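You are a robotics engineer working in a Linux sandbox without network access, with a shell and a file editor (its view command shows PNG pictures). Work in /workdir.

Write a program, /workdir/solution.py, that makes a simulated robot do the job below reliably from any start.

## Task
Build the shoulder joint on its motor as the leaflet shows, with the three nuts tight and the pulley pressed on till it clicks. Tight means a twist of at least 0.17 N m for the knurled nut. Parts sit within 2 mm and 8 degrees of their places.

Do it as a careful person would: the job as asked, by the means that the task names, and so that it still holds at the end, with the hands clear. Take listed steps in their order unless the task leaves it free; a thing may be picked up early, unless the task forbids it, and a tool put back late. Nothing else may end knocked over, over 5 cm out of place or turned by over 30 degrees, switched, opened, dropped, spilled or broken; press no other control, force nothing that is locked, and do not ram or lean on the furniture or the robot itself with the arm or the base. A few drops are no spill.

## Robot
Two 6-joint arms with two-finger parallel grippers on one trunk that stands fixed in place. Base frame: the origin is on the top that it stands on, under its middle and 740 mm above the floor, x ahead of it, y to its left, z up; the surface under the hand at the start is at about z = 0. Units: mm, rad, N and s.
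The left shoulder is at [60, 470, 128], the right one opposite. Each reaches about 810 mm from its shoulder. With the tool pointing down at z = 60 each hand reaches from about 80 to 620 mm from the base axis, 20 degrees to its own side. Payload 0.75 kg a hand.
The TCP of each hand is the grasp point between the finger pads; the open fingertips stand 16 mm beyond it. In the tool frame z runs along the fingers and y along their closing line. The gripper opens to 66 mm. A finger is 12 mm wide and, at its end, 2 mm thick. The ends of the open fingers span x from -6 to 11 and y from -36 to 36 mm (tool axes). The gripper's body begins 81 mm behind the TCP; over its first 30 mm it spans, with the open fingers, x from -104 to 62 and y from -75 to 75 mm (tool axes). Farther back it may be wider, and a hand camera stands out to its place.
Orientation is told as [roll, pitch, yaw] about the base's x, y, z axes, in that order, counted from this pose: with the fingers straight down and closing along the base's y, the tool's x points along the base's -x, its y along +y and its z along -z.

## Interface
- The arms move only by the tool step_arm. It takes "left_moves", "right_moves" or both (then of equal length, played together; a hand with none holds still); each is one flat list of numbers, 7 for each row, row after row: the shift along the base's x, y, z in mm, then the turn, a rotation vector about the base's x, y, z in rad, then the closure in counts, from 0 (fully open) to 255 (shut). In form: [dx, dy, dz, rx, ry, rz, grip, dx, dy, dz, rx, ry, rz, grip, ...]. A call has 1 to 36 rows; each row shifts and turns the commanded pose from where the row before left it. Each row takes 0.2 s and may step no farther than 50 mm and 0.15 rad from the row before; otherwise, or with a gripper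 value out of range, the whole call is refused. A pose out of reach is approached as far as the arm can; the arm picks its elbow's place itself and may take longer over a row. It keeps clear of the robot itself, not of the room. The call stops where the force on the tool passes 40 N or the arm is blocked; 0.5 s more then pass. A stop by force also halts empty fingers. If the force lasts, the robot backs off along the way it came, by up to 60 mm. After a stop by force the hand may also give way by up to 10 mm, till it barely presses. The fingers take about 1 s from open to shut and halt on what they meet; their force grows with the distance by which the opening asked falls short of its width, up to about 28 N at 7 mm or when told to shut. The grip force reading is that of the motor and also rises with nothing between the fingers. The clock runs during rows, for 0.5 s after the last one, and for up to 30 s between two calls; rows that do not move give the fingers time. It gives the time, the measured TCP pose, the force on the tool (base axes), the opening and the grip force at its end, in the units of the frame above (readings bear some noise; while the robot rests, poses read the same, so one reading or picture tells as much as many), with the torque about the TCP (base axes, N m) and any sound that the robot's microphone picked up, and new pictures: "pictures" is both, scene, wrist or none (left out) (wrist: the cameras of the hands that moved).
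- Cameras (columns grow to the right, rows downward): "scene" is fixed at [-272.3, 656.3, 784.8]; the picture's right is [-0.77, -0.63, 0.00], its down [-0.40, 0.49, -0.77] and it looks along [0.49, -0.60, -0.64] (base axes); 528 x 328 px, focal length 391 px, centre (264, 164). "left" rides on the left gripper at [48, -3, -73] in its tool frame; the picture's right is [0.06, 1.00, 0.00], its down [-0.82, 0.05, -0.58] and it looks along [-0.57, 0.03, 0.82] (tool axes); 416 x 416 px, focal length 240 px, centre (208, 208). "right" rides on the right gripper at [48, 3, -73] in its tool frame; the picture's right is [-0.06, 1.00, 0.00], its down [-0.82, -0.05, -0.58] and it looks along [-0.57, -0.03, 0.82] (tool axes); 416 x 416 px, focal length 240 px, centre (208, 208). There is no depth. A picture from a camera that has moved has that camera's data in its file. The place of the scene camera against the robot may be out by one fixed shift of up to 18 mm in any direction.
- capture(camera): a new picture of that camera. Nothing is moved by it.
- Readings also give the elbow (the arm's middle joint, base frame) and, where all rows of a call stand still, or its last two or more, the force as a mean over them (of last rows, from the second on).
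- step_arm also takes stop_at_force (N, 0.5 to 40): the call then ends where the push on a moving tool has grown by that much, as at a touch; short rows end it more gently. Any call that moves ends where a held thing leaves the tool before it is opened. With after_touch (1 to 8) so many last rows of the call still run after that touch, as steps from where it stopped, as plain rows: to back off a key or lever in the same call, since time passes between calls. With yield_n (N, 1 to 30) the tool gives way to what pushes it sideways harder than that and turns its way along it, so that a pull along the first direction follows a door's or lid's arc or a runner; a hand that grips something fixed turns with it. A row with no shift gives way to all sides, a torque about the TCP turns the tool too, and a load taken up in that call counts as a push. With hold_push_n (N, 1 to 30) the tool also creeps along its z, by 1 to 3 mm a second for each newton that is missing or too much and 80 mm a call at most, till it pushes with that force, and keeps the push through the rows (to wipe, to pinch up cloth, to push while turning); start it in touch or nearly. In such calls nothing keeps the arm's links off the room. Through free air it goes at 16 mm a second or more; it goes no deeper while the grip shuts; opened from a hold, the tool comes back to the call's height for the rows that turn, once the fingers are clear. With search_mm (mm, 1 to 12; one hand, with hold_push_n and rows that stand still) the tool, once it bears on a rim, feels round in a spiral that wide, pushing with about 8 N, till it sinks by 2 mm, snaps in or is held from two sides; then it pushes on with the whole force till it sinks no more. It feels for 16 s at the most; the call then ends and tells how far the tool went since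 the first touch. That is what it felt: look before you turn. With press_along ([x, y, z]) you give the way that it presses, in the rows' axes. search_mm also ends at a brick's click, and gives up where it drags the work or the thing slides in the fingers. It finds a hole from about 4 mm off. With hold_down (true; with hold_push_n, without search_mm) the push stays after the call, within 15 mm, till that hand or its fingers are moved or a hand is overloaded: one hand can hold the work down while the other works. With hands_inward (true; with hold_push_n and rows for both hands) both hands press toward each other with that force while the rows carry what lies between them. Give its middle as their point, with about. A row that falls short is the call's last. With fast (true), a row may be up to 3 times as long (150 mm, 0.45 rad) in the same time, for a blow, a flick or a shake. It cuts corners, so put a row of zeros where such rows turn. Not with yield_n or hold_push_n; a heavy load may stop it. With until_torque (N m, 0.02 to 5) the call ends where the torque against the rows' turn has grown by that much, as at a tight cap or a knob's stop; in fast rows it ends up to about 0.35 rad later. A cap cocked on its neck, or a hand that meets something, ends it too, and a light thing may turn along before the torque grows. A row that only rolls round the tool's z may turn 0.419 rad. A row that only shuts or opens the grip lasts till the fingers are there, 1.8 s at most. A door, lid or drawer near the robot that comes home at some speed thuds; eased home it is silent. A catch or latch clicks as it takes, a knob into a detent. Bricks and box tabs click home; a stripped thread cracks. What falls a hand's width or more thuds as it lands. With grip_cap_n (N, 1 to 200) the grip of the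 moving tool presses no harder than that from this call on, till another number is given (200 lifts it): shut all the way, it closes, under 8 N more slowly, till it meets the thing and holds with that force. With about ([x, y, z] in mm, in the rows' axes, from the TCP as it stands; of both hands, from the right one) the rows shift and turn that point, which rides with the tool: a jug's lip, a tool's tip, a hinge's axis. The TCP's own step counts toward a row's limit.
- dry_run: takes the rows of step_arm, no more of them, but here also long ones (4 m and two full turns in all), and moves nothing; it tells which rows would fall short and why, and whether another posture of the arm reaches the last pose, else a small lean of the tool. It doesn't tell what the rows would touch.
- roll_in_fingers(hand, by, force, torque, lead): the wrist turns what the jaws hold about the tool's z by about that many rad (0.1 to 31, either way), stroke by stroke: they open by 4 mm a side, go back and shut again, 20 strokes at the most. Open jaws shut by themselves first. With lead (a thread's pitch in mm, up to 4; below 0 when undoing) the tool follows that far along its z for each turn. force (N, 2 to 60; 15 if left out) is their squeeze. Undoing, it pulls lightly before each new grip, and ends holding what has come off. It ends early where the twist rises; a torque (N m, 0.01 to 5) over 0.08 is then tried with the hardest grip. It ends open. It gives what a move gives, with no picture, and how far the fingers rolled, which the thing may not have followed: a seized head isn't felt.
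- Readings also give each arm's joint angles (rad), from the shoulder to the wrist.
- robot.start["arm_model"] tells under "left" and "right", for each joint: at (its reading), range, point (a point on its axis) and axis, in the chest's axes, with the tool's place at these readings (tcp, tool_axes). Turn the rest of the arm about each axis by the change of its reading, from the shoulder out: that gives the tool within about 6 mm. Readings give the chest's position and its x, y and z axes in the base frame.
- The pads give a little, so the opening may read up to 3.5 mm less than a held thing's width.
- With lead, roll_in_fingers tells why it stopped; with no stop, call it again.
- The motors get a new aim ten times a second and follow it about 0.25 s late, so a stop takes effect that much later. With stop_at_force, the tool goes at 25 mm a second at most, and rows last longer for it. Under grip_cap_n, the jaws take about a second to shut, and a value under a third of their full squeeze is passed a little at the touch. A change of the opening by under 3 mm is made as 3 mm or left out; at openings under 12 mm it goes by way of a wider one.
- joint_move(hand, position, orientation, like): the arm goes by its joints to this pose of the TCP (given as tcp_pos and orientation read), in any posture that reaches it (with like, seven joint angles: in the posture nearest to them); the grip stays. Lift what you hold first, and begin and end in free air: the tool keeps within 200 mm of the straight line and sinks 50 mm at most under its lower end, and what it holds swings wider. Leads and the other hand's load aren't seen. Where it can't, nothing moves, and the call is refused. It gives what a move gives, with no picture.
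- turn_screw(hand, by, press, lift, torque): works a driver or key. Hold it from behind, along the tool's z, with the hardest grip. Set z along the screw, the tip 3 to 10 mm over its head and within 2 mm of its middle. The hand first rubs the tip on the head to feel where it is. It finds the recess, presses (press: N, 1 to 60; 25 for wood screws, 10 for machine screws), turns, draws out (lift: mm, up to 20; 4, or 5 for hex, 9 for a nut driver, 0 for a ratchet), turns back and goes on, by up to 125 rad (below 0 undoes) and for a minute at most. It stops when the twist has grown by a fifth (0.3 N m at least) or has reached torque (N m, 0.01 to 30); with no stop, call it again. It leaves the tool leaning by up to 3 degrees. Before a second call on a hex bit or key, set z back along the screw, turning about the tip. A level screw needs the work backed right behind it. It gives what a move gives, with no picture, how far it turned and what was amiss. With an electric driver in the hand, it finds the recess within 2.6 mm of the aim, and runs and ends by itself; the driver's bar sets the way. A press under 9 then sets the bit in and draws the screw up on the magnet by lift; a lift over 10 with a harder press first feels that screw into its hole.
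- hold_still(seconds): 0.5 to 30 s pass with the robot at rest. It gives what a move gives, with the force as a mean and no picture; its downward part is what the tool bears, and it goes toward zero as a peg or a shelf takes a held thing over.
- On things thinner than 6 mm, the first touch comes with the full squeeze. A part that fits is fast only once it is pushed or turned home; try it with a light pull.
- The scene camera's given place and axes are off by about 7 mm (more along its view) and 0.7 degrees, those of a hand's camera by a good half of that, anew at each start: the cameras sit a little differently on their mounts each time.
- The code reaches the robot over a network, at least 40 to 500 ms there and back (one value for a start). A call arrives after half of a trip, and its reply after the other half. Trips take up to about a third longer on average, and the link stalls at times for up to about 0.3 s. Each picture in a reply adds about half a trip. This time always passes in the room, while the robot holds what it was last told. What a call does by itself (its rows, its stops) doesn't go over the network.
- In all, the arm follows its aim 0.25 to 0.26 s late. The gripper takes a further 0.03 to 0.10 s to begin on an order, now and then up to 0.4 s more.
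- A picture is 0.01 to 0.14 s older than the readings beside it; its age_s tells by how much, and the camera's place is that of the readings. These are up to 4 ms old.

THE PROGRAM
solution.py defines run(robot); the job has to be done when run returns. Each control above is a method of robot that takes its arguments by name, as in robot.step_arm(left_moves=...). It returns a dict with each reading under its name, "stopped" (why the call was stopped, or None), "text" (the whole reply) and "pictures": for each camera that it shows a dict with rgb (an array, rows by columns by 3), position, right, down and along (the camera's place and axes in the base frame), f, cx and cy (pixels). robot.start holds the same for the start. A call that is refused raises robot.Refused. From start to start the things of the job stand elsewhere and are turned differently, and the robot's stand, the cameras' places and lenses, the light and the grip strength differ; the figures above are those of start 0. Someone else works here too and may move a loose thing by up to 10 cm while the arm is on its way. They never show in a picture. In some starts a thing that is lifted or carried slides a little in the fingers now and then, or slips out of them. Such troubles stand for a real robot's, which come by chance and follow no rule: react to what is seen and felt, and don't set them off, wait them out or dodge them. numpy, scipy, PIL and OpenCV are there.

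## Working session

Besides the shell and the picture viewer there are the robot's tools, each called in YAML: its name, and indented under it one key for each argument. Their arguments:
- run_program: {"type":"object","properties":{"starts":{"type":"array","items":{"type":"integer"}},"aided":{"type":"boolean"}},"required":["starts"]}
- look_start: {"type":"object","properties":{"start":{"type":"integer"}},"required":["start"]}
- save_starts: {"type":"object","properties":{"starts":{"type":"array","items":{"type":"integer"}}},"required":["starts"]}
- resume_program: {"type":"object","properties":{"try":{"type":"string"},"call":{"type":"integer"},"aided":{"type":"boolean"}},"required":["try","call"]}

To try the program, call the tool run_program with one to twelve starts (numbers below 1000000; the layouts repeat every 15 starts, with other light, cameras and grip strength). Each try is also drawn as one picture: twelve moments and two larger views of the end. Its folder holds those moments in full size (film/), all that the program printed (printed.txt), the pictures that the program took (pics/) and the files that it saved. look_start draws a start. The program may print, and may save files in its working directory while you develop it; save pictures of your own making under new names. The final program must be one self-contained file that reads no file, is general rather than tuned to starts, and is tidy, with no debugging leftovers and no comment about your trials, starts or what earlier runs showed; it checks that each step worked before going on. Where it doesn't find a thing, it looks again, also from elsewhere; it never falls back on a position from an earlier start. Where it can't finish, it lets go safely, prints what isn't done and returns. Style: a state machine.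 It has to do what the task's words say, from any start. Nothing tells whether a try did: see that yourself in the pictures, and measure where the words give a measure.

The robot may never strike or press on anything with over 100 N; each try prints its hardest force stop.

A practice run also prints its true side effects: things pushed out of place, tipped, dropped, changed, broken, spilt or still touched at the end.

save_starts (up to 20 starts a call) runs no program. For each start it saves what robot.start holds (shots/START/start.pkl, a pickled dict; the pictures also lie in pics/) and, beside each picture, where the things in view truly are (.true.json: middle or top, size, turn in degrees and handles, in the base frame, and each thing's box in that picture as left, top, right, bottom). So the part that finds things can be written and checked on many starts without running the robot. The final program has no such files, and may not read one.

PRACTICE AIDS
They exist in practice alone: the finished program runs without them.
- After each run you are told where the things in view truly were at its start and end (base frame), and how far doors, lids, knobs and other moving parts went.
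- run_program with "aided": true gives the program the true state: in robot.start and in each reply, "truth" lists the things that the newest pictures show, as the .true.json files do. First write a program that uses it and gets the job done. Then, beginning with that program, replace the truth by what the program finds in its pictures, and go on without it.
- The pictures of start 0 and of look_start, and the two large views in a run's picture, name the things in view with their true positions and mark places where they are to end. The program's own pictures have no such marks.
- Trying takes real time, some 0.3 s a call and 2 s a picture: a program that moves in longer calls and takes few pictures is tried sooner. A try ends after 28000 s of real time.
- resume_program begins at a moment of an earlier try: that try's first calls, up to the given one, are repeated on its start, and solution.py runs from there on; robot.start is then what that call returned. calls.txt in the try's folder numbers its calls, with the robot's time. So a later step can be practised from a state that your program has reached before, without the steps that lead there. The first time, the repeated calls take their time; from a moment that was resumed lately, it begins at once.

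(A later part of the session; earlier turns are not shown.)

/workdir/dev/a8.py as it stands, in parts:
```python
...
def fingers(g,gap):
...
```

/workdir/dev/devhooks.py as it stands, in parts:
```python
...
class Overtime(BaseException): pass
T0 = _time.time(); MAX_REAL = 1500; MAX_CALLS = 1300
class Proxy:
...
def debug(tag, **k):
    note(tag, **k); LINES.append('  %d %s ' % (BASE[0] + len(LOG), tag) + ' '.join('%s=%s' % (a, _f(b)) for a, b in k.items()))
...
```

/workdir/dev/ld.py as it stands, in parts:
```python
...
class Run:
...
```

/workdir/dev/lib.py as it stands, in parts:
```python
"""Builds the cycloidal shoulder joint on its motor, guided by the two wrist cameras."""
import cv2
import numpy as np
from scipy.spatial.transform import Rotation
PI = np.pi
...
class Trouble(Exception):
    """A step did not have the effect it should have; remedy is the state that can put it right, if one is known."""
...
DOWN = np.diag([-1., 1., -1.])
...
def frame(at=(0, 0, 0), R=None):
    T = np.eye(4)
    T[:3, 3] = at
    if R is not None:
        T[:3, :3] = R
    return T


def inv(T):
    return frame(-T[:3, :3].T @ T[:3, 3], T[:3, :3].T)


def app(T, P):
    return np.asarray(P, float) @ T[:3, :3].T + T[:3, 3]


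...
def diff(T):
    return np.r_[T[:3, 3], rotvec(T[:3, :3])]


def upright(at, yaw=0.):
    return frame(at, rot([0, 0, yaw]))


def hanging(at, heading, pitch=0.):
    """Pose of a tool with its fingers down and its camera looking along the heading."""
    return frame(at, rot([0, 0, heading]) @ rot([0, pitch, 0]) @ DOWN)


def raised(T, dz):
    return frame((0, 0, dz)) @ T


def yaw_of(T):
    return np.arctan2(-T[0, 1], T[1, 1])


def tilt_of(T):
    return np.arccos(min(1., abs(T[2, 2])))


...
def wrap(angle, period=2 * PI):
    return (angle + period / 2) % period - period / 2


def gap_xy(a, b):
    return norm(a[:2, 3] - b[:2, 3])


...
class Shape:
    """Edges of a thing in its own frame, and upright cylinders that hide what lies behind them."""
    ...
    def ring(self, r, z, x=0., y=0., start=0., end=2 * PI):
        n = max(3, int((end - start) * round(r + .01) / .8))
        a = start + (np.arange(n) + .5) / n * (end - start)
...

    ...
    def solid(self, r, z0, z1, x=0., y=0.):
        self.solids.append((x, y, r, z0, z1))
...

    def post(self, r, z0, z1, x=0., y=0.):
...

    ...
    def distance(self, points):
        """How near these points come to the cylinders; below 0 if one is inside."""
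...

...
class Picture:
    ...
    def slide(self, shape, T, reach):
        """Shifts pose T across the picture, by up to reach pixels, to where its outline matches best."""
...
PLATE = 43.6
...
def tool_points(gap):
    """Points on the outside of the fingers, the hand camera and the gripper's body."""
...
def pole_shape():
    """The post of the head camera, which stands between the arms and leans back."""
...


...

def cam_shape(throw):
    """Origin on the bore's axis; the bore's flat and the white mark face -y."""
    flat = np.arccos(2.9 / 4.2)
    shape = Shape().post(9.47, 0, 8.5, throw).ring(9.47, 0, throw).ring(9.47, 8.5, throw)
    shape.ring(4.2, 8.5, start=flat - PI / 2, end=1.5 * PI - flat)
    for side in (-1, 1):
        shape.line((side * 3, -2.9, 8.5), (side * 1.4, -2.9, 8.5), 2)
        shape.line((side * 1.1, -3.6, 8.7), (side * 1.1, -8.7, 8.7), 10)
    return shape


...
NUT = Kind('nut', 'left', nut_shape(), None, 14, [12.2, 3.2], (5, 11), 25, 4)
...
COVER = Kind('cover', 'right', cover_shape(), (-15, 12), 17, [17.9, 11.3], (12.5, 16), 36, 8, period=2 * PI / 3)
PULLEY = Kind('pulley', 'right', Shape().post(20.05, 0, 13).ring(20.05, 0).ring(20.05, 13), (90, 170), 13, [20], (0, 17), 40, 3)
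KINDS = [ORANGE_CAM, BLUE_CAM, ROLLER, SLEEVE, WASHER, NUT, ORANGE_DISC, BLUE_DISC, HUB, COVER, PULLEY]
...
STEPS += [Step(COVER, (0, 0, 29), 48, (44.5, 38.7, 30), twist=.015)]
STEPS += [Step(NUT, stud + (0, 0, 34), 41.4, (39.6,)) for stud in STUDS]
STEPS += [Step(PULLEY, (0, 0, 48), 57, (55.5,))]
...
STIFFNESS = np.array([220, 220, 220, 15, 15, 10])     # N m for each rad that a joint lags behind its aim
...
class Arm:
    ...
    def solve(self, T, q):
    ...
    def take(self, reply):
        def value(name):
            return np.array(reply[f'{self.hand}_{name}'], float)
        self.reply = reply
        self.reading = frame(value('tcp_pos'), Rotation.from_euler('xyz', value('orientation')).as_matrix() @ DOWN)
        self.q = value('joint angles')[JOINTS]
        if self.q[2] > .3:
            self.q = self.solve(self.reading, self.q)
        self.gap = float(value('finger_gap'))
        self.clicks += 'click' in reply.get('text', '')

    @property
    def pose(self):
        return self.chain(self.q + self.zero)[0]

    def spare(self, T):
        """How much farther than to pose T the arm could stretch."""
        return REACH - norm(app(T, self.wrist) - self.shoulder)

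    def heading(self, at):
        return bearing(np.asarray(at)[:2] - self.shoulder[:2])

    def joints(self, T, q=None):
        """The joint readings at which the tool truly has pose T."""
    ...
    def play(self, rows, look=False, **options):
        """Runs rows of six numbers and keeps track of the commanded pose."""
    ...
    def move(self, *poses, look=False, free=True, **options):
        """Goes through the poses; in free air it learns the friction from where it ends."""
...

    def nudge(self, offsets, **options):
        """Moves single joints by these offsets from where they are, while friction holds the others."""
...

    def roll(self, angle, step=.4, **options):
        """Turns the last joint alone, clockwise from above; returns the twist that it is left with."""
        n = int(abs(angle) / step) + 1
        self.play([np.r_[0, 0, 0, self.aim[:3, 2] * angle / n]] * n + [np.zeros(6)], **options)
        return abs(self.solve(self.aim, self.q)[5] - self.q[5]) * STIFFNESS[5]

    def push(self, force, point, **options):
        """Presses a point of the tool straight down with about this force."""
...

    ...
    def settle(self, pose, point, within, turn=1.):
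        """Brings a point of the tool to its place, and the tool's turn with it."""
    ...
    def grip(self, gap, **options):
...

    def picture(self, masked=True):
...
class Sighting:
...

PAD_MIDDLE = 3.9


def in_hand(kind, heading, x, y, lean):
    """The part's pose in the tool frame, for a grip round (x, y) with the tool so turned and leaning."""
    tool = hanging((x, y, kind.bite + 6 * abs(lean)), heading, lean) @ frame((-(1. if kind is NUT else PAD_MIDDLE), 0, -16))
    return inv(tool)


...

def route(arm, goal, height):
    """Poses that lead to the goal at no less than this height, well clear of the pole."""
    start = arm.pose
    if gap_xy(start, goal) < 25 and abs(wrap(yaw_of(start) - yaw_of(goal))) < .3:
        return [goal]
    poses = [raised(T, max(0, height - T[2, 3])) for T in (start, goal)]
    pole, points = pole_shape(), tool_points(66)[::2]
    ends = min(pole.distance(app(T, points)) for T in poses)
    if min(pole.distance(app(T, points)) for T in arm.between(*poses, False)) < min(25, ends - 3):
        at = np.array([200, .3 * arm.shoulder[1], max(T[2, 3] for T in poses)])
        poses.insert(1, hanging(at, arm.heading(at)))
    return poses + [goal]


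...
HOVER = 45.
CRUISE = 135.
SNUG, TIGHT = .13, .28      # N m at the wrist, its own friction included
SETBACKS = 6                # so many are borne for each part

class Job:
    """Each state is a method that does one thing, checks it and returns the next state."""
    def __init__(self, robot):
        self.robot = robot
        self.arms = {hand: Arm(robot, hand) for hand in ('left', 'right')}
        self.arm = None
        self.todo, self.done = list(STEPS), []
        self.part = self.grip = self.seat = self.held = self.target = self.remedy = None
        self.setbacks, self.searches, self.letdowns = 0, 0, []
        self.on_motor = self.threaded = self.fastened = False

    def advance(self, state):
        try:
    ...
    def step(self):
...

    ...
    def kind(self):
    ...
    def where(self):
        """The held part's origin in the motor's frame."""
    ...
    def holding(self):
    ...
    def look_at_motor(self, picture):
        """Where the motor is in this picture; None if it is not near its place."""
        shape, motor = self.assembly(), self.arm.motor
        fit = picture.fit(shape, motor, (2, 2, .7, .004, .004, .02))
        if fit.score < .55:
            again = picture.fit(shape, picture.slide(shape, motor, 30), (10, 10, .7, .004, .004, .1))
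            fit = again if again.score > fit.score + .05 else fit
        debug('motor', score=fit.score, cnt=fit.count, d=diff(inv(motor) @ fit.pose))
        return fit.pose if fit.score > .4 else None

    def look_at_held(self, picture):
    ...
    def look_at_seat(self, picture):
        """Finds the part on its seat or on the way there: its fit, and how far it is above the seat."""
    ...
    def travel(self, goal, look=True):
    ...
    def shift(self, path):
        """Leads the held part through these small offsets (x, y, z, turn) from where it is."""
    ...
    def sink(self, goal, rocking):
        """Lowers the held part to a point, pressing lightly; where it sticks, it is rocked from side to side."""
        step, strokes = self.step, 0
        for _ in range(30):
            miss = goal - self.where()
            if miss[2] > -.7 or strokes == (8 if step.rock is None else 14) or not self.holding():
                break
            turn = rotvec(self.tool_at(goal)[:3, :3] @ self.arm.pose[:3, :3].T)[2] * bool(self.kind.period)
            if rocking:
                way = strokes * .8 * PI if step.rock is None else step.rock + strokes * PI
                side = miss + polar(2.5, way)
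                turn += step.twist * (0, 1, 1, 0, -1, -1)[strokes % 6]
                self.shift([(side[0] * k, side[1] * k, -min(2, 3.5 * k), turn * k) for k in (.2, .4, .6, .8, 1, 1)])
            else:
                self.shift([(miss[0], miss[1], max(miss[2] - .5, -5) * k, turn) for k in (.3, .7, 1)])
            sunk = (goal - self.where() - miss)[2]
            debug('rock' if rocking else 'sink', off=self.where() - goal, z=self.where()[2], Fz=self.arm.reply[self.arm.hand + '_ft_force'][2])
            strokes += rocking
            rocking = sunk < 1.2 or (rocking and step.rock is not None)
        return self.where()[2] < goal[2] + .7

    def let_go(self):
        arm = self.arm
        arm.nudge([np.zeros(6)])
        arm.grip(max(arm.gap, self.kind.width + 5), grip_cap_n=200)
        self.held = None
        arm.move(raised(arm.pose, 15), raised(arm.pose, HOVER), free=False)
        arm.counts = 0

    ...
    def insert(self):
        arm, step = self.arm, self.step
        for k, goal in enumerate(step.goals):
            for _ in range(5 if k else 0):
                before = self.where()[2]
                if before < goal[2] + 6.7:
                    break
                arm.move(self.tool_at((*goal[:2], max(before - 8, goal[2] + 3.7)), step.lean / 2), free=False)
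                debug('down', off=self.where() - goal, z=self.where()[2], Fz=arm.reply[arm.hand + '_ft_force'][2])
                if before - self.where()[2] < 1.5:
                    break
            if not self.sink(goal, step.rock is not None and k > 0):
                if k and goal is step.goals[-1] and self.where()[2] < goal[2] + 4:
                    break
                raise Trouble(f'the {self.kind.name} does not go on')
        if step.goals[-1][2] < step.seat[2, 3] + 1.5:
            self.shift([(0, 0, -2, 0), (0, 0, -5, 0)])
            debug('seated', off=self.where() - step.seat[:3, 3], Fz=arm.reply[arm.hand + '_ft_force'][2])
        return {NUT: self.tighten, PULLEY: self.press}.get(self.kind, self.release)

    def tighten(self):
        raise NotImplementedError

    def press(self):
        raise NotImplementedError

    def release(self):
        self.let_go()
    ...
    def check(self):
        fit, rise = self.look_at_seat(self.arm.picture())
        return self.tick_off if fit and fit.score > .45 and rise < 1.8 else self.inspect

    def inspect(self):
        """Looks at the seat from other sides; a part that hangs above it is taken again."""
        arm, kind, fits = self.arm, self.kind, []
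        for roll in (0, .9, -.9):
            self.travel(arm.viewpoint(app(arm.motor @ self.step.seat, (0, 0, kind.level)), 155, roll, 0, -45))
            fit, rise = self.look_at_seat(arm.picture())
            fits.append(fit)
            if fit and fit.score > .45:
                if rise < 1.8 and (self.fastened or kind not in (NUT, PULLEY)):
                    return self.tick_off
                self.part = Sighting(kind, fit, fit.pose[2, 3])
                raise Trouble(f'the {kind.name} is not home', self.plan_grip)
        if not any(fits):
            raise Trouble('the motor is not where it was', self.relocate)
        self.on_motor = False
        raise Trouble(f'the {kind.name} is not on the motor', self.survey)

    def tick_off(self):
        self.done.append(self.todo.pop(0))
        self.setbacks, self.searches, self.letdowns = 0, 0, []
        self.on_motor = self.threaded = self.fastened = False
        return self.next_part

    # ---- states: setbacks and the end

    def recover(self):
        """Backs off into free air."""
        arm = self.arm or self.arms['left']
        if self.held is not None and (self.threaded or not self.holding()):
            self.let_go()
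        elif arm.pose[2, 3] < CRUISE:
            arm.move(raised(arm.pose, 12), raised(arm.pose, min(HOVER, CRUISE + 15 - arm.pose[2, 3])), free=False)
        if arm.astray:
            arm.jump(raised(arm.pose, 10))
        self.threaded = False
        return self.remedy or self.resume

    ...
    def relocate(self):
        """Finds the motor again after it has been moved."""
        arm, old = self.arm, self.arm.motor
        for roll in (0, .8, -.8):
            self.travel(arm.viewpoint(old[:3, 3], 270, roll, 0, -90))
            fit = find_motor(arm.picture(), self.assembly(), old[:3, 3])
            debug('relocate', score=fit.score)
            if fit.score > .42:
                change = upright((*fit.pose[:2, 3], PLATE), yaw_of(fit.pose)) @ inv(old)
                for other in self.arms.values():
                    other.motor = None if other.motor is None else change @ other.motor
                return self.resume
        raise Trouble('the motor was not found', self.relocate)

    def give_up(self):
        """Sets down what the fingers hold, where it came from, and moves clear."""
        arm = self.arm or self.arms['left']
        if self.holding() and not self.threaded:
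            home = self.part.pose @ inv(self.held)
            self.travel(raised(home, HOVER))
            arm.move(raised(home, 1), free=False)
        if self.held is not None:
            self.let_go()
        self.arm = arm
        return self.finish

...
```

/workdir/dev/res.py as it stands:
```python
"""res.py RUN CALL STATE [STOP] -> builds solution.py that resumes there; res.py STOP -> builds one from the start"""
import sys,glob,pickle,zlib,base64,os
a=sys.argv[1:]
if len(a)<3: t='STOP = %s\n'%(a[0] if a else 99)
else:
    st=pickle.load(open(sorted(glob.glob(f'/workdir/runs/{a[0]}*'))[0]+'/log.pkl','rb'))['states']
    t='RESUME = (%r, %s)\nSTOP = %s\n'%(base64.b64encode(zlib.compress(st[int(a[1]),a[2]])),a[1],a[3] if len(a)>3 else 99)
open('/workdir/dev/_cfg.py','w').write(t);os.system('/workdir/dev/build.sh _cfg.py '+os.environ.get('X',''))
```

View /workdir/tmp/m.png

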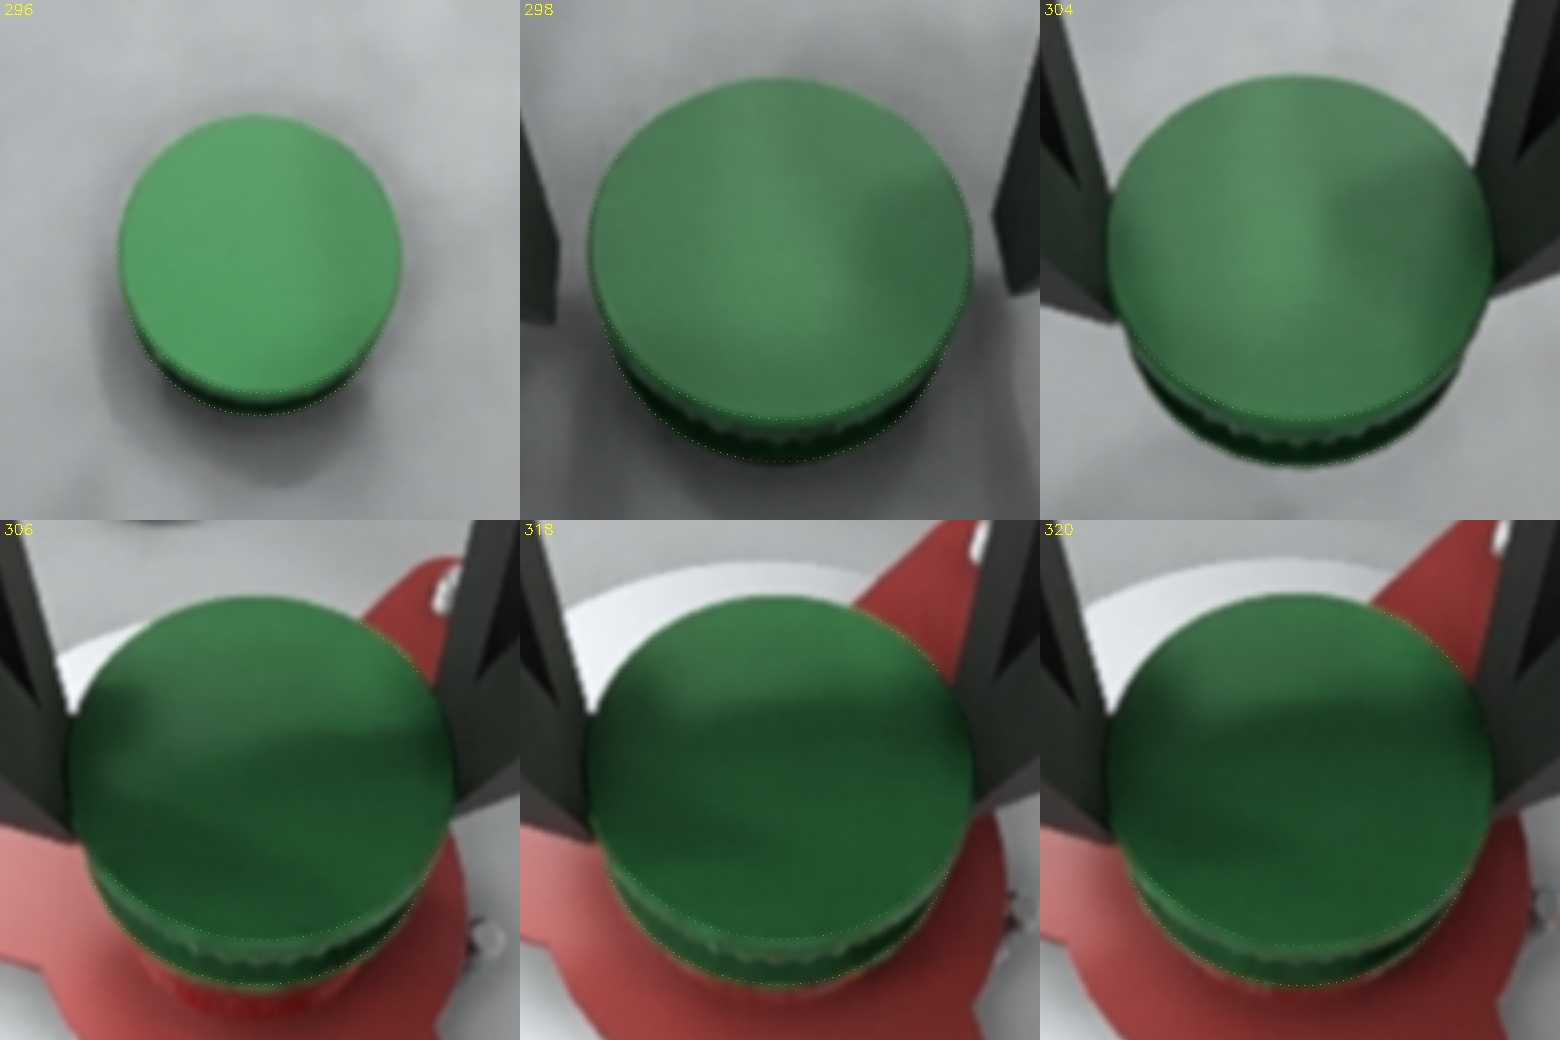

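```bash
cd /workdir/dev; cat > h4.py <<'E'
from ld import *
R=Run('022_start7')
for l in R.log:
    r=l['reply']
    if 'left_ft_torque' in r and (l['n'] in (189,192,198,201,206,209,213,216,222,225,232,235,238,241,245,248,253,256) or 260<=l['n']<=289):
        Rm=Rotation.from_euler('xyz',r['left_orientation']).as_matrix()@DOWN
        T=np.array(r['left_ft_torque']);print(l['n'],T,'proj %.3f'%(-T@Rm[:,2]),'tilt %.1f'%np.degrees(np.arccos(-Rm[2,2])),'q6',r['left_joint angles'][6])
print(R.log[100]['reply']['text'])
E
python3 h4.py
```

```text
189 [-0.03 -0.02  0.14] proj 0.140 tilt 1.4 q6 -2.44
192 [-0.09 -0.08 -0.1 ] proj -0.100 tilt 1.4 q6 2.346
198 [0.23 0.01 0.14] proj 0.142 tilt 1.5 q6 -2.436
201 [-0.12  0.04 -0.09] proj -0.093 tilt 1.7 q6 2.344
206 [0.25 0.02 0.14] proj 0.142 tilt 1.0 q6 -2.443
209 [ 0.09  0.03 -0.1 ] proj -0.099 tilt 0.9 q6 2.346
213 [ 0.25 -0.01  0.13] proj 0.134 tilt 1.2 q6 -2.442
216 [-0.02  0.08 -0.1 ] proj -0.101 tilt 1.2 q6 2.344
222 [ 0.25 -0.16  0.17] proj 0.174 tilt 0.8 q6 -2.445
225 [ 0.09  0.06 -0.08] proj -0.078 tilt 1.0 q6 2.346
232 [0.32 0.01 0.11] proj 0.117 tilt 1.3 q6 -2.45
235 [ 0.03  0.1  -0.09] proj -0.090 tilt 1.6 q6 2.335
238 [-0.07  0.03  0.16] proj 0.158 tilt 1.6 q6 -2.447
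241 [ 0.06  0.05 -0.09] proj -0.089 tilt 1.8 q6 2.335
245 [0.21 0.05 0.14] proj 0.145 tilt 1.7 q6 -1.649
248 [-0.09 -0.03 -0.1 ] proj -0.102 tilt 1.6 q6 2.335
253 [0.   0.07 0.2 ] proj 0.199 tilt 1.8 q6 -1.649
256 [ 0.16 -0.04 -0.11] proj -0.105 tilt 1.9 q6 2.332
260 [ 0.06  0.04 -0.32] proj -0.318 tilt 1.8 q6 2.265
261 [ 0.11  0.13 -0.18] proj -0.177 tilt 1.7 q6 2.271
262 [0.14 0.16 0.17] proj 0.174 tilt 1.7 q6 2.272
263 [ 0.18 -0.1   0.26] proj 0.266 tilt 1.8 q6 2.253
264 [0.07 0.1  0.26] proj 0.262 tilt 1.8 q6 2.248
265 [-0.2  -0.04  0.31] proj 0.304 tilt 1.8 q6 2.227
266 [-0.21 -0.15  0.26] proj 0.253 tilt 1.9 q6 2.211
267 [ 0.22 -0.03  0.28] proj 0.287 tilt 1.9 q6 2.192
268 [-0.03  0.11  0.27] proj 0.269 tilt 1.9 q6 2.185
269 [0.08 0.08 0.32] proj 0.322 tilt 1.8 q6 2.173
270 [0.02 0.02 0.37] proj 0.370 tilt 1.9 q6 2.152
271 [-0.3  -0.21  0.36] proj 0.350 tilt 1.9 q6 2.136
272 [ 0.2  -0.09  0.29] proj 0.297 tilt 2.0 q6 2.115
273 [0.13 0.08 0.29] proj 0.295 tilt 2.1 q6 2.112
274 [0.08 0.02 0.37] proj 0.373 tilt 2.1 q6 2.091
275 [-0.05  0.02  0.32] proj 0.318 tilt 2.1 q6 2.079
276 [0.19 0.11 0.27] proj 0.277 tilt 2.1 q6 2.065
277 [-0.27 -0.2   0.33] proj 0.320 tilt 2.0 q6 2.049
278 [-0.35 -0.17  0.32] proj 0.307 tilt 2.1 q6 2.033
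279 [ 0.12 -0.15  0.31] proj 0.314 tilt 2.2 q6 2.014
280 [0.02 0.02 0.33] proj 0.331 tilt 2.2 q6 1.998
281 [ 0.1  -0.03  0.36] proj 0.364 tilt 2.2 q6 1.988
282 [0.01 0.02 0.28] proj 0.280 tilt 2.3 q6 1.97
283 [-0.08  0.03  0.31] proj 0.307 tilt 2.3 q6 1.955
284 [-0.21 -0.09  0.09] proj 0.082 tilt 2.3 q6 1.93
285 [ 0.22 -0.04  0.08] proj 0.089 tilt 2.5 q6 1.911
286 [ 0.15  0.09 -0.11] proj -0.103 tilt 2.5 q6 1.911
287 [ 0.07  0.   -0.18] proj -0.177 tilt 2.4 q6 1.925
288 [ 0.09 -0.15 -0.21] proj -0.206 tilt 2.4 q6 1.929
289 [-0.05 -0.16  0.21] proj 0.206 tilt 3.0 q6 1.649
t: 526.4
left_tcp_pos: [197.0, -38.4, 99.4]
left_orientation: [0.024, 0.021, 0.882]
left_ft_force: [1.5, -5.1, 1.5]
left_ft_torque: [0.08, 0.08, 0.32]
left_finger_gap: 23.4
left_gripper_force: 29.2
left_joint angles: [1.295, 0.654, 0.0, 1.019, 0.033, 1.477, 2.173]
left_elbow: [123.0, 249.1, 330.0]
right_tcp_pos: [242.0, -304.8, 224.6]
right_orientation: [0.007, 0.03, 0.656]
right_ft_force: [-0.7, 0.2, 0.2]
right_ft_torque: [0.02, 0.0, 0.0]
right_finger_gap: 66.0
right_gripper_force: 0.0
right_joint angles: [0.73, -0.354, 0.0, 1.944, 0.009, 1.581, 0.072]
right_elbow: [23.9, -502.0, 430.0]
left joints allow a turn about the tool's z of: [5.061, -0.873]
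chest position: [0.0, -0.2, 127.8]
chest axes: [[1.0, 0.0, 0.0], [0.0, 1.0, 0.0], [0.0, 0.0, 1.0]]
```

```bash
cd /workdir/dev; cat > p1.py <<'E'
import re
def sub(fn, a, b, n=1):
    s=open('src/'+fn).read(); assert s.count(a)>=1, (fn,a); assert n!=1 or s.count(a)==1,(fn,a,s.count(a)); open('src/'+fn,'w').write(s.replace(a,b))
E
cat > p2.py <<'E'
from p1 import sub
m='30_models.py'
sub(m,'''def cam_shape(throw):''','''def pulley_shape():
    return Shape().ring(20.1, 0).ring(19.8, 12.9).solid(20.1, 0, 1).solid(18, 0, 12.9).solid(19.8, 11.9, 12.9)


def cam_shape(throw):''')
sub(m,"Shape().post(20.05, 0, 13).ring(20.05, 0).ring(20.05, 13), (90, 170), 13, [20]","pulley_shape(), (90, 170), 12.9, [19.8]")
sub(m,"stud + (0, 0, 34), 41.4, (39.6,))","stud + (0, 0, 33.1), 41.4, (39.8,))")
a='40_arm.py'
sub(a,"""        self.clicks += 'click' in reply.get('text', '')
""","""        self.twist = float(value('ft_torque')[2])
        self.clicks += bool(re.search('heard.*(click|snap)', reply.get('text', '')))
""")
sub('10_geom.py','import cv2\n','import re\n\nimport cv2\n')
sub(a,'''    def roll(self, angle, step=.4, **options):
        """Turns the last joint alone, clockwise from above; returns the twist that it is left with."""
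        n = int(abs(angle) / step) + 1
        self.play([np.r_[0, 0, 0, self.aim[:3, 2] * angle / n]] * n + [np.zeros(6)], **options)
        return abs(self.solve(self.aim, self.q)[5] - self.q[5]) * STIFFNESS[5]
''','''    def relax(self):
        """Stops pressing on whatever the tool touches."""
        self.nudge([np.zeros(6)])

    def roll_by(self, angle, **options):
        """Turns the last joint alone, counter-clockwise from above."""
        n = int(abs(angle) / .4) + 1
        self.play([np.r_[0, 0, 0, -self.aim[:3, 2] * angle / n]] * n + [np.zeros(6)], **options)
''')
sub(a,'''    def spare(self, T):''','''    @property
    def roll(self):
        return wrap(yaw_of(self.pose) - self.heading(self.pose[:3, 3]))

    def spare(self, T):''')
p='70_plan.py'
sub(p,'''PAD_MIDDLE = 3.9
''','''PAD_MIDDLE = 3.9
NEAR_AXIS = 2.      # a nut is held nearer to the wrist's axis while it is spun down
''')
sub(p,"(1. if kind is NUT else PAD_MIDDLE)","(NEAR_AXIS if kind is NUT else PAD_MIDDLE)")
sub(p,'''def route(arm, goal, height):''','''def sweep(arm, at):
    """The least and the greatest roll that the hand can take over a point, clear of the pole."""
    pole, points = pole_shape(), tool_points(45)
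    blocked = [roll for roll in np.arange(-24, 25) / 10 if pole.distance(app(hanging(at, arm.heading(at) + roll), points)) < 15]
    return max([-2.5] + [roll for roll in blocked if roll < 0]) + .1, min([2.5] + [roll for roll in blocked if roll > 0]) - .1


def route(arm, goal, height):''')
j='80_job.py'
sub(j,"SNUG, TIGHT = .13, .28      # N m at the wrist, its own friction included\n","""THREAD = 39.    # rad that a nut turns from the stud's end to its seat, at 1 mm a turn
SNUG, TIGHT, FIRM = .09, .18, .25   # N m beyond what it takes to turn a free nut
""")
sub(j,"SETBACKS = 6                # so","SETBACKS = 6    # so")
sub(j,"""        self.setbacks, self.searches, self.letdowns = 0, 0, []
        self.on_motor = self.threaded = self.fastened = False

    def advance""","""        self.drags = []
        self.afresh()

    def afresh(self):
        self.setbacks, self.searches, self.letdowns = 0, 0, []
        self.on_motor = self.captive = self.fastened = False
        self.strokes, self.turn_left = 0, THREAD

    def advance""")
sub(j,"""        self.setbacks, self.searches, self.letdowns = 0, 0, []
        self.on_motor = self.threaded = self.fastened = False
        return self.next_part""","""        self.afresh()
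        return self.next_part""")
sub(j,"""        if fit.score < .55:
            again = picture.fit(shape, picture.slide(shape, motor, 30), (10, 10, .7, .004, .004, .1))
            fit = again if again.score > fit.score + .05 else fit
        debug('motor', score=fit.score, cnt=fit.count, d=diff(inv(motor) @ fit.pose))
        return fit.pose if fit.score > .4 else None
""","""        for turn in (0, -.07, .07, -.14, .14):
            if fit.score < .56:
                other = picture.fit(shape, picture.slide(shape, motor @ upright((0, 0, 0), turn), 40), (10, 10, .7, .004, .004, .1))
                fit = other if other.score > fit.score + .05 else fit
        debug('motor', score=fit.score, cnt=fit.count, d=diff(inv(motor) @ fit.pose))
        if fit.score > .52 and (gap_xy(fit.pose, motor) > 2.5 or abs(wrap(yaw_of(fit.pose) - yaw_of(motor))) > .02):
            self.follow_motor(fit.pose)
        return fit.pose if fit.score > .4 else None

    def follow_motor(self, pose):
        change = upright((*pose[:2, 3], PLATE), yaw_of(pose)) @ inv(self.arm.motor)
        debug('MOTOR MOVED')
        for arm in self.arms.values():
            arm.motor = None if arm.motor is None else change @ arm.motor
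""")
sub(j,"""                change = upright((*fit.pose[:2, 3], PLATE), yaw_of(fit.pose)) @ inv(old)
                for other in self.arms.values():
                    other.motor = None if other.motor is None else change @ other.motor
""","""                self.follow_motor(fit.pose)
""")
sub(j,"""        arm.nudge([np.zeros(6)])
        arm.grip(max(""","""        arm.relax()
        arm.grip(max(""")
sub(j,"strokes == (8 if step.rock is None else 14)","strokes == (4 if step.kind in (NUT, PULLEY) else 8 if step.rock is None else 14)")
sub(j,"""                if k and goal is step.goals[-1] and self.where()[2] < goal[2] + 4:
""","""                if goal is step.goals[-1] and self.where()[2] < goal[2] + (4 if k else 2):
""")
sub(j,"""        return {NUT: self.tighten, PULLEY: self.press}.get(self.kind, self.release)

    def tighten(self):
        raise NotImplementedError

    def press(self):
        raise NotImplementedError

""","""        return {NUT: self.catch_thread, PULLEY: self.press}.get(self.kind, self.release)

""")
sub(j,"""        return self.tick_off if fit and fit.score > .45 and rise < 1.8 else self.inspect
""","""        return self.tick_off if fit and fit.score > .45 and rise < 1.8 and self.fastened == self.captive else self.inspect
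""")
sub(j,"""                if rise < 1.8 and (self.fastened or kind not in (NUT, PULLEY)):
                    return self.tick_off
                self.part = Sighting(kind, fit, fit.pose[2, 3])
                raise Trouble(f'the {kind.name} is not home', self.plan_grip)
        if not any(fits):
            raise Trouble('the motor is not where it was', self.relocate)
""","""                if rise < 1.8 and (self.fastened or kind not in (NUT, PULLEY)):
                    return self.tick_off
                self.part = Sighting(kind, fit, fit.pose[2, 3])
                raise Trouble(f'the {kind.name} is not home', {NUT: self.reach_nut, PULLEY: self.press_top}.get(kind, self.plan_grip))
        if not any(fits):
            raise Trouble('the motor is not where it was', self.relocate)
        if self.fastened:
            return self.tick_off
        if self.captive and kind is NUT:
            return self.reach_nut
""")
sub(j,"""        self.on_motor = False
        raise Trouble(f'the {kind.name} is not on the motor'""","""        self.on_motor = self.captive = False
        raise Trouble(f'the {kind.name} is not on the motor'""")
sub(j,"""    # ---- states: setbacks and the end
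""",'''    # ---- states: fastening

    def spin(self, most):
        """Spins the held nut clockwise, as far as the hand has room to."""
        arm = self.arm
        turn = np.clip(arm.roll - sweep(arm, arm.pose[:3, 3])[0], 0, most)
        arm.relax()
        arm.roll_by(-turn)
        self.turn_left -= turn
        self.drags.append(arm.twist)
        debug('spin', turn=turn, left=self.turn_left, twist=arm.twist, gap=arm.gap, off=self.where() - self.step.seat[:3, 3])

    def catch_thread(self):
        """Gives the nut its first turn, then pulls lightly to feel that the thread holds it."""
        self.turn_left, self.captive = THREAD, True
        self.spin(5)
        before = self.where()[2]
        self.shift([(0, 0, 2, 0), (0, 0, 4.5, 0)])
        debug('pull', rose=self.where()[2] - before, Fz=self.arm.reply['left_ft_force'][2])
        if self.where()[2] - before > 2.2 or not self.holding():
            self.captive = False
            raise Trouble('the thread has not taken the nut')
        return self.regrip

    def reach_nut(self):
        """Brings the open fingers back round a nut that is on its stud."""
        arm, self.captive, self.fastened = self.arm, True, False
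        nut = app(arm.motor @ self.step.seat, (0, 0, max(0, self.turn_left) / (2 * PI)))
        tool = upright(nut, arm.heading(nut)) @ inv(in_hand(NUT, 0, 0, 0, 0))
        self.travel(raised(tool, HOVER))
        arm.grip(NUT.width + 17)
        arm.move(tool)
        return self.regrip

    def regrip(self):
        """Opens, turns the hand back, looks how far the nut has come and takes it again."""
        arm = self.arm
        self.strokes += 1
        if self.strokes > 30:
            raise Trouble('the nut does not run down its thread', self.give_up)
        arm.relax()
        arm.grip(NUT.width + 17)
        self.held = None
        arm.roll_by(sweep(arm, arm.pose[:3, 3])[1] - arm.roll, look=True)
        debug('back', twist=arm.twist)
        fit, rise = self.look_at_seat(arm.picture())
        if fit is None:
            raise Trouble('the motor is not where it was', self.relocate)
        if fit.score > .45:
            self.turn_left += .4 * (2 * PI * rise - self.turn_left)
        nut = upright(app(fit.pose, (0, 0, max(0, self.turn_left) / (2 * PI) - rise)), yaw_of(arm.pose))
        along = NEAR_AXIS if self.turn_left > 4.5 else PAD_MIDDLE
        self.grip = frame((along, 0, 16 + NUT.bite), DOWN)
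        arm.settle(nut @ inv(self.grip), np.array([along, 0, 10]), .8)
        held = inv(arm.pose) @ nut
        arm.relax()
        arm.grip(0)
        self.held, self.target = frame((0, -held[1, 3], 0)) @ held, self.target if self.target is not None else arm.motor
        debug('regrip', left=self.turn_left, held=held[:3, 3], gap=arm.gap, tilt=np.degrees(tilt_of(arm.pose)))
        if not self.holding():
            raise Trouble('the fingers missed the nut')
        return self.run_down if along == NEAR_AXIS else self.tighten

    def run_down(self):
        self.spin(self.turn_left - 3)
        return self.regrip

    def tighten(self):
        """Turns the nut on round its own axis, in small steps once it bears, until it resists firmly."""
        arm, felt = self.arm, []
        least = sweep(arm, arm.pose[:3, 3])[0]
        for _ in range(30):
            turn = .08 if felt else .33
            if arm.roll - turn < least or len(felt) == 8 or not self.holding():
                break
            self.shift([(0, 0, 0, -turn * k) for k in (.4, .8, 1)])
            self.turn_left -= turn
            twist = arm.twist - np.median(self.drags)
            debug('turn', twist=twist, raw=arm.twist, left=self.turn_left, gap=arm.gap, off=self.where() - self.step.seat[:3, 3], roll=arm.roll)
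            if twist > SNUG:
                felt.append(twist)
            else:
                felt = []
            if len(felt) > 1 and np.mean(felt[-2:]) > FIRM:
                break
        self.fastened = len(felt) > 1 and np.mean(felt[-3 if len(felt) > 5 else -2:]) > TIGHT
        return self.release if self.fastened else self.regrip

    def push_home(self, point, hardest):
        """Presses down, harder each time, until a click is heard."""
        arm, self.captive = self.arm, True
        for force in np.arange(3, hardest, 3):
            arm.push(force, point)
            debug('push', force=force, F=arm.reply['right_ft_force'], z=app(inv(arm.motor) @ arm.pose, point), clicks=arm.clicks, tilt=np.degrees(tilt_of(arm.pose)))
            if arm.clicks:
                self.fastened = True
                break

    def press(self):
        self.arm.clicks = 0
        self.push_home(self.held[:3, 3], 19)
        return self.release

    def press_top(self):
        """Presses on the pulley with the tips of the shut fingers."""
        arm, tip = self.arm, np.array([PAD_MIDDLE, 0, 16])
        top = app(self.part.pose, (0, 0, PULLEY.level + 3))
        tool = hanging(top, arm.heading(top)) @ frame(-tip)
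        self.travel(raised(tool, 25), look=False)
        arm.grip(0)
        arm.move(tool)
        arm.settle(tool, tip, 1)
        self.push_home(tip, 25)
        arm.move(raised(arm.pose, 15), raised(arm.pose, HOVER), free=False)
        arm.counts = 0
        return self.check

    # ---- states: setbacks and the end
''')
sub(j,"(self.threaded or not self.holding())","(self.captive or not self.holding())")
sub(j,"        self.threaded = False\n","")
sub(j,"not self.threaded:","not self.captive:")
sub(j,'''        arm = self.arm
        arm.relax()
        arm.grip(max(''','''        arm = self.arm
        arm.relax()
        arm.grip(max(''')
E
python3 p2.py && sed -i 's/MAX_REAL = 1500; MAX_CALLS = 1300/MAX_REAL = 1200; MAX_CALLS = 1800/' devhooks.py
cat > x5.py <<'E'
def _restore(robot, blob, n, _r=restore):
    job, state = _r(robot, blob, n)
    job.drags = []; job.afresh()
    for a in job.arms.values():
        a.clicks = 0; a.astray = False
        for s in a.stock: s.height = s.kind.rest
    return job, state
restore = _restore
SETBACKS = 2
_tick = Job.tick_off
def tick_off(self):
    r = _tick(self)
    if len(self.todo) == 2: self.todo.pop(0)
    return r
Job.tick_off = tick_off
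E
X=x5.py python3 res.py 019_start7 168 choose; python3 -m pyflakes lib.py 2>/dev/null | grep -v debug
```

```text
(no output)
```

resume_program:
  try: "019_start7"
  call: 168
  aided: true

```text
start 7: the program ran to its end; ended at 598 s after 168 calls; force stops 0; side effects: none; picture: runs/023_start7/film.png
truly, at the start (base frame, mm): shoulder motor middle [188.0, 17.0, 43.0], turned -83.0 degrees; brass roller middle [28.0, 312.0, 19.0], turned -96.0 degrees; brass roller middle [23.0, 263.0, 19.0], turned -96.0 degrees; brass roller middle [18.0, 213.0, 19.0], turned -96.0 degrees; brass roller middle [12.0, 163.0, 19.0], turned -96.0 degrees; brass roller middle [78.0, 307.0, 19.0], turned -96.0 degrees; brass roller middle [73.0, 257.0, 19.0], turned -96.0 degrees; spacer sleeve middle [67.0, 208.0, 23.0], turned -96.0 degrees; spacer sleeve middle [62.0, 158.0, 23.0], turned -96.0 degrees; spacer sleeve middle [128.0, 302.0, 23.0], turned -96.0 degrees; nylon washer middle [112.0, 153.0, 17.0], turned -96.0 degrees; orange cam middle [321.0, 118.0, 5.0], turned -89.0 degrees; orange lobed disc middle [126.0, -114.0, 5.0], turned -99.0 degrees; blue cam middle [364.0, 61.0, 5.0], turned -70.0 degrees; blue lobed disc middle [112.0, -273.0, 5.0], turned -102.0 degrees; three-armed cover middle [325.0, -167.0, 9.0], turned -70.0 degrees
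truly, at the end (base frame, mm): shoulder motor middle [182.0, 19.0, 43.0], turned -89.0 degrees; brass roller middle [28.0, 313.0, 19.0], turned -96.0 degrees; brass roller middle [23.0, 264.0, 19.0], turned -96.0 degrees; brass roller middle [18.0, 214.0, 19.0], turned -96.0 degrees; brass roller middle [13.0, 164.0, 19.0], turned -96.0 degrees; brass roller middle [77.0, 308.0, 19.0], turned -96.0 degrees; brass roller middle [72.0, 259.0, 19.0], turned -96.0 degrees; spacer sleeve middle [232.0, 49.0, 59.0], turned -74.0 degrees; spacer sleeve middle [183.0, -39.0, 58.0], turned -85.0 degrees; nylon washer middle [112.0, 154.0, 17.0], turned -96.0 degrees; orange cam middle [321.0, 118.0, 5.0], turned -89.0 degrees; orange lobed disc middle [126.0, -114.0, 5.0], turned -99.0 degrees; blue cam middle [364.0, 61.0, 5.0], turned -70.0 degrees; blue lobed disc middle [112.0, -273.0, 5.0], turned -102.0 degrees; output hub middle [182.0, 19.0, 74.0], turned -160.0 degrees; three-armed cover middle [183.0, 5.0, 81.0], turned -89.0 degrees
tighten: the left arm stopped short (stopped in row 4 (left hand): the held thing left the tool; the commanded pose is now the measured one)
inspect: the nut is not home
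tighten: the left arm stopped short (stopped in row 4 (left hand): the held thing left the tool; the commanded pose is now the measured one)
Not done: nut, nut, nut, pulley
done 5 real 553
```

```bash
cd /workdir/dev; cut -c1-220 ../runs/023_start7/trace.txt | grep -v " motor score" | tail -150
```

```text
168 CHOOSE nut t=0
168 PLAN_GRIP nut t=0
  169 choose kind=nut cost=8.14 at=[296.46 337.25 -0.17] roll=-0.36 lean=0.00
169 APPROACH nut t=0
  170 refit score=0.74 cnt=166 d=[-0.73 0.54 -0.02 -0.00 0.01 -0.00] z=-0.18 paint=True
170 TAKE nut t=355.6
  172 refit score=0.72 cnt=168 d=[-0.25 -0.06 -0.02 -0.00 0.01 0.00] z=-0.20 paint=True
  174 take gap=23.70 force=29.00 off=[0.35 -0.58 0.50]
  175 held score=0.64 cnt=113 d=[0.30 0.01 0.11 0.08 0.61 -0.00] gap=23.70
175 CARRY nut t=363.6
  176 held score=0.79 cnt=113 d=[0.12 0.01 -0.26 -0.21 -0.11 -0.00] gap=23.70
176 ALIGN nut t=369.5
  177 held score=0.80 cnt=112 d=[-0.11 -0.03 0.10 -0.15 0.09 -0.00] gap=23.70
  178 hover off=[-0.38 0.31 2.49]
178 INSERT nut t=372.5
  179 sink off=[-0.13 -0.66 -0.83] z=38.97 Fz=-0.60
179 CATCH_THREAD nut t=373.9
  181 spin turn=2.43 left=36.57 twist=0.13 gap=23.70 off=[0.94 -0.22 5.65]
  182 pull rose=0.10 Fz=-7.70
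182 REGRIP nut t=378.4
  185 back twist=-0.07
  185 check score=0.68 cnt=168 d=[0.02 -0.02 5.01 -0.90 1.12 -0.00] paint=True
  191 regrip left=34.54 held=[2.43 -0.61 20.25] gap=23.40 tilt=0.58
191 RUN_DOWN nut t=390.1
  193 spin turn=4.78 left=29.75 twist=0.12 gap=23.40 off=[0.84 -0.53 5.33]
193 REGRIP nut t=394.3
  196 back twist=-0.12
  196 check score=0.69 cnt=169 d=[0.28 -0.25 4.63 -0.71 0.69 -0.00] paint=True
  201 regrip left=29.48 held=[2.28 -0.31 20.47] gap=23.40 tilt=0.58
201 RUN_DOWN nut t=405.0
  203 spin turn=4.78 left=24.69 twist=0.12 gap=23.40 off=[0.42 -0.60 4.42]
203 REGRIP nut t=409.3
  206 back twist=-0.09
  206 check score=0.70 cnt=169 d=[0.43 -0.25 4.17 -0.75 0.71 -0.00] paint=True
  213 regrip left=25.31 held=[2.59 0.54 20.38] gap=23.40 tilt=0.85
213 RUN_DOWN nut t=422.1
  215 spin turn=4.78 left=20.52 twist=0.11 gap=23.40 off=[1.55 0.52 2.42]
215 REGRIP nut t=426.3
  218 back twist=-0.09
  218 check score=0.67 cnt=168 d=[0.28 -0.21 3.19 -0.58 0.83 -0.00] paint=True
  228 regrip left=20.34 held=[1.39 -0.59 20.00] gap=23.40 tilt=0.72
228 RUN_DOWN nut t=441.9
  230 spin turn=4.79 left=15.55 twist=0.11 gap=23.40 off=[0.09 -1.19 3.27]
230 REGRIP nut t=446.1
  233 back twist=-0.10
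  233 check score=0.68 cnt=168 d=[0.46 -0.30 2.61 -0.49 0.65 -0.00] paint=True
  240 regrip left=15.89 held=[2.50 -0.15 19.25] gap=23.40 tilt=1.26
240 RUN_DOWN nut t=458.8
  242 spin turn=4.79 left=11.11 twist=0.11 gap=23.40 off=[1.22 0.55 2.67]
242 REGRIP nut t=463.0
  245 back twist=-0.09
  245 check score=0.71 cnt=168 d=[0.40 -0.41 1.90 -0.69 0.70 -0.00] paint=True
  249 regrip left=11.45 held=[1.53 0.62 19.23] gap=23.70 tilt=1.62
249 RUN_DOWN nut t=472.4
  251 spin turn=4.79 left=6.66 twist=0.14 gap=23.40 off=[1.06 0.15 1.77]
251 REGRIP nut t=476.6
  254 back twist=-0.12
  254 check score=0.67 cnt=168 d=[0.34 -0.09 0.78 -0.02 0.23 -0.00] paint=True
  258 regrip left=5.96 held=[2.18 0.12 19.96] gap=23.70 tilt=1.99
258 RUN_DOWN nut t=486.4
  260 spin turn=2.96 left=3.00 twist=0.09 gap=23.40 off=[0.57 -0.18 1.41]
260 REGRIP nut t=489.8
  263 back twist=-0.10
  263 check score=0.68 cnt=169 d=[0.26 -0.16 0.16 0.02 0.18 -0.00] paint=True
  267 regrip left=2.21 held=[3.73 0.35 20.25] gap=23.70 tilt=2.49
267 TIGHTEN nut t=498.8
  268 turn twist=0.03 raw=0.14 left=1.88 gap=23.70 off=[0.17 -0.02 0.12] roll=2.07
  269 turn twist=0.06 raw=0.17 left=1.55 gap=23.70 off=[0.53 0.03 0.19] roll=1.74
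  270 turn twist=-0.00 raw=0.11 left=1.22 gap=23.70 off=[0.62 -0.06 0.18] roll=1.41
  271 turn twist=0.05 raw=0.16 left=0.89 gap=23.70 off=[0.56 0.15 -0.20] roll=1.08
  272 turn twist=-0.02 raw=0.09 left=0.56 gap=23.70 off=[0.70 -0.10 -0.36] roll=0.75
  273 turn twist=-0.00 raw=0.11 left=0.23 gap=23.70 off=[0.64 -0.12 -0.22] roll=0.43
  274 turn twist=0.07 raw=0.18 left=-0.10 gap=23.70 off=[0.69 -0.00 -0.28] roll=0.10
  275 turn twist=0.01 raw=0.12 left=-0.43 gap=23.70 off=[0.72 -0.34 -0.45] roll=-0.22
  276 turn twist=0.02 raw=0.13 left=-0.76 gap=23.70 off=[0.99 -0.59 -0.42] roll=-0.55
  277 turn twist=0.03 raw=0.14 left=-1.09 gap=23.70 off=[0.90 -0.38 -0.70] roll=-0.87
  278 turn twist=-0.01 raw=0.10 left=-1.42 gap=23.70 off=[0.63 -0.78 -0.39] roll=-1.20
  279 turn twist=0.11 raw=0.22 left=-1.75 gap=23.70 off=[0.60 -0.81 -0.30] roll=-1.52
  280 turn twist=0.09 raw=0.20 left=-1.83 gap=23.70 off=[0.56 -0.86 -0.30] roll=-1.60
  281 turn twist=0.22 raw=0.33 left=-2.16 gap=23.70 off=[0.66 0.00 -0.19] roll=-1.92
  282 turn twist=0.16 raw=0.27 left=-2.24 gap=24.00 off=[0.85 0.55 -0.16] roll=-1.99
  283 turn twist=0.09 raw=0.20 left=-2.32 gap=24.00 off=[1.10 0.68 -0.23] roll=-2.06
  284 turn twist=0.29 raw=0.41 left=-2.65 gap=23.40 off=[1.95 1.42 0.18] roll=-2.38
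284 REGRIP nut t=522.9
  287 back twist=-0.10
  287 check score=0.68 cnt=168 d=[0.36 -0.07 -0.29 -0.08 0.19 -0.00] paint=True
  291 regrip left=-2.31 held=[3.71 0.52 19.29] gap=23.40 tilt=2.30
291 TIGHTEN nut t=532.5
  292 turn twist=0.18 raw=0.30 left=-2.64 gap=24.00 off=[0.80 -0.46 -1.08] roll=2.06
  293 turn twist=0.07 raw=0.18 left=-2.72 gap=23.70 off=[0.71 -0.31 -1.09] roll=1.98
  294 turn twist=0.27 raw=0.38 left=-3.05 gap=23.70 off=[0.22 0.67 -1.32] roll=1.66
  295 turn twist=0.14 raw=0.25 left=-3.13 gap=24.00 off=[0.08 1.57 -1.52] roll=1.59
  296 turn twist=0.10 raw=0.21 left=-3.21 gap=24.00 off=[0.23 2.16 -1.43] roll=1.52
  297 turn twist=0.10 raw=0.21 left=-3.29 gap=23.70 off=[0.38 2.09 -1.53] roll=1.44
  298 turn twist=0.05 raw=0.16 left=-3.37 gap=23.40 off=[0.51 1.67 -1.73] roll=1.37
  299 turn twist=0.27 raw=0.38 left=-3.70 gap=23.70 off=[2.23 5.05 -1.70] roll=1.05
  300 turn twist=0.04 raw=0.15 left=-3.78 gap=23.10 off=[3.08 5.49 -1.59] roll=0.98
  301 turn twist=0.04 raw=0.15 left=-4.11 gap=21.30 off=[8.04 7.68 -1.27] roll=0.65
    302 step_arm says: stopped in row 4 (left hand): the held thing left the tool; the commanded pose is now the measured one
  302 TROUBLE why=the left arm stopped short (stopped in row 4 (left hand): the held thing left the tool; the commanded pose is now the measured one)
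302 RECOVER nut t=548.4
306 RESUME nut t=553.5
306 INSPECT nut t=553.5
  307 MOTOR MOVED 
  307 check score=0.61 cnt=171 d=[0.08 -0.36 0.01 0.07 0.07 -0.00] paint=True
  307 TROUBLE why=the nut is not home
307 RECOVER nut t=555.7
307 REACH_NUT nut t=555.7
310 REGRIP nut t=561.0
  313 back twist=-0.13
  313 check score=0.65 cnt=168 d=[0.26 -0.20 -0.15 0.03 0.18 -0.00] paint=True
  321 regrip left=-2.84 held=[4.32 -0.35 19.54] gap=23.40 tilt=1.25
321 TIGHTEN nut t=573.4
  322 turn twist=0.26 raw=0.37 left=-3.17 gap=24.00 off=[-0.96 -4.31 -0.18] roll=2.06
  323 turn twist=0.15 raw=0.26 left=-3.25 gap=24.00 off=[-0.90 -4.41 -0.28] roll=1.99
  324 turn twist=0.07 raw=0.18 left=-3.33 gap=23.70 off=[-0.82 -4.45 -0.27] roll=1.91
  325 turn twist=0.18 raw=0.30 left=-3.66 gap=23.70 off=[-1.08 -3.06 -0.48] roll=1.58
  326 turn twist=0.17 raw=0.28 left=-3.74 gap=24.00 off=[-1.18 -2.37 -0.47] roll=1.51
  327 turn twist=0.11 raw=0.22 left=-3.82 gap=23.70 off=[-1.05 -2.31 -0.47] roll=1.43
  328 turn twist=0.07 raw=0.18 left=-3.90 gap=23.70 off=[-0.54 -2.30 -0.56] roll=1.36
  329 turn twist=0.23 raw=0.34 left=-4.23 gap=23.70 off=[0.81 -0.06 -0.84] roll=1.04
  330 turn twist=0.01 raw=0.12 left=-4.31 gap=23.40 off=[1.66 0.50 -0.64] roll=0.96
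  331 turn twist=0.11 raw=0.22 left=-4.64 gap=21.90 off=[5.73 1.63 -0.92] roll=0.64
    332 step_arm says: stopped in row 4 (left hand): the held thing left the tool; the commanded pose is now the measured one
  332 TROUBLE why=the left arm stopped short (stopped in row 4 (left hand): the held thing left the tool; the commanded pose is now the measured one)
332 GIVE_UP nut t=589.4
335 FINISH nut t=593.6
336 REPORT nut t=598.0
```

```bash
cd /workdir/dev; cat > p3.py <<'E'
from p1 import sub
j='80_job.py'
s=open('src/'+j).read()
a=s.index('    def tighten(self):');b=s.index('    def push_home')
s=s[:a]+'''    def tighten(self):
        """Turns the nut on round its own axis, in small steps once it bears, until it resists firmly.

        A seated nut makes the pads ride over its knurls, so the twist swells and ebbs; its peak is what counts."""
        arm, felt = self.arm, []
        least = sweep(arm, arm.pose[:3, 3])[0]
        for _ in range(30):
            turn = .07 if felt else .3
            if arm.roll < least + (0 if felt else turn) or not self.holding():
                break
            self.shift([(0, 0, 0, -turn * k) for k in (.4, .8, 1)])
            self.turn_left -= turn
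            twist = arm.twist - np.median(self.drags)
            debug('turn', twist=twist, raw=arm.twist, left=self.turn_left, gap=arm.gap, off=self.where() - self.step.seat[:3, 3], roll=arm.roll)
            if felt or twist > SNUG:
                felt.append(twist)
            if max(felt[:-1], default=0) > FIRM or len(felt) == 9:
                break
        self.fastened = max(felt, default=0) > TIGHT and len(felt) > 1
        return self.release if self.fastened else self.regrip

'''+s[b:]
open('src/'+j,'w').write(s)
sub(j,"THREAD = 39.  ","THREAD = 38.  ")
sub(j,"SNUG, TIGHT, FIRM = .09, .18, .25","SNUG, TIGHT, FIRM = .09, .19, .22")
sub('30_models.py',"(0, 0, 33.1)","(0, 0, 33)")
E
python3 p3.py; sed -i 's/MAX_REAL = 1200/MAX_REAL = 4500/' devhooks.py; python3 res.py
```

```text
(no output)
```

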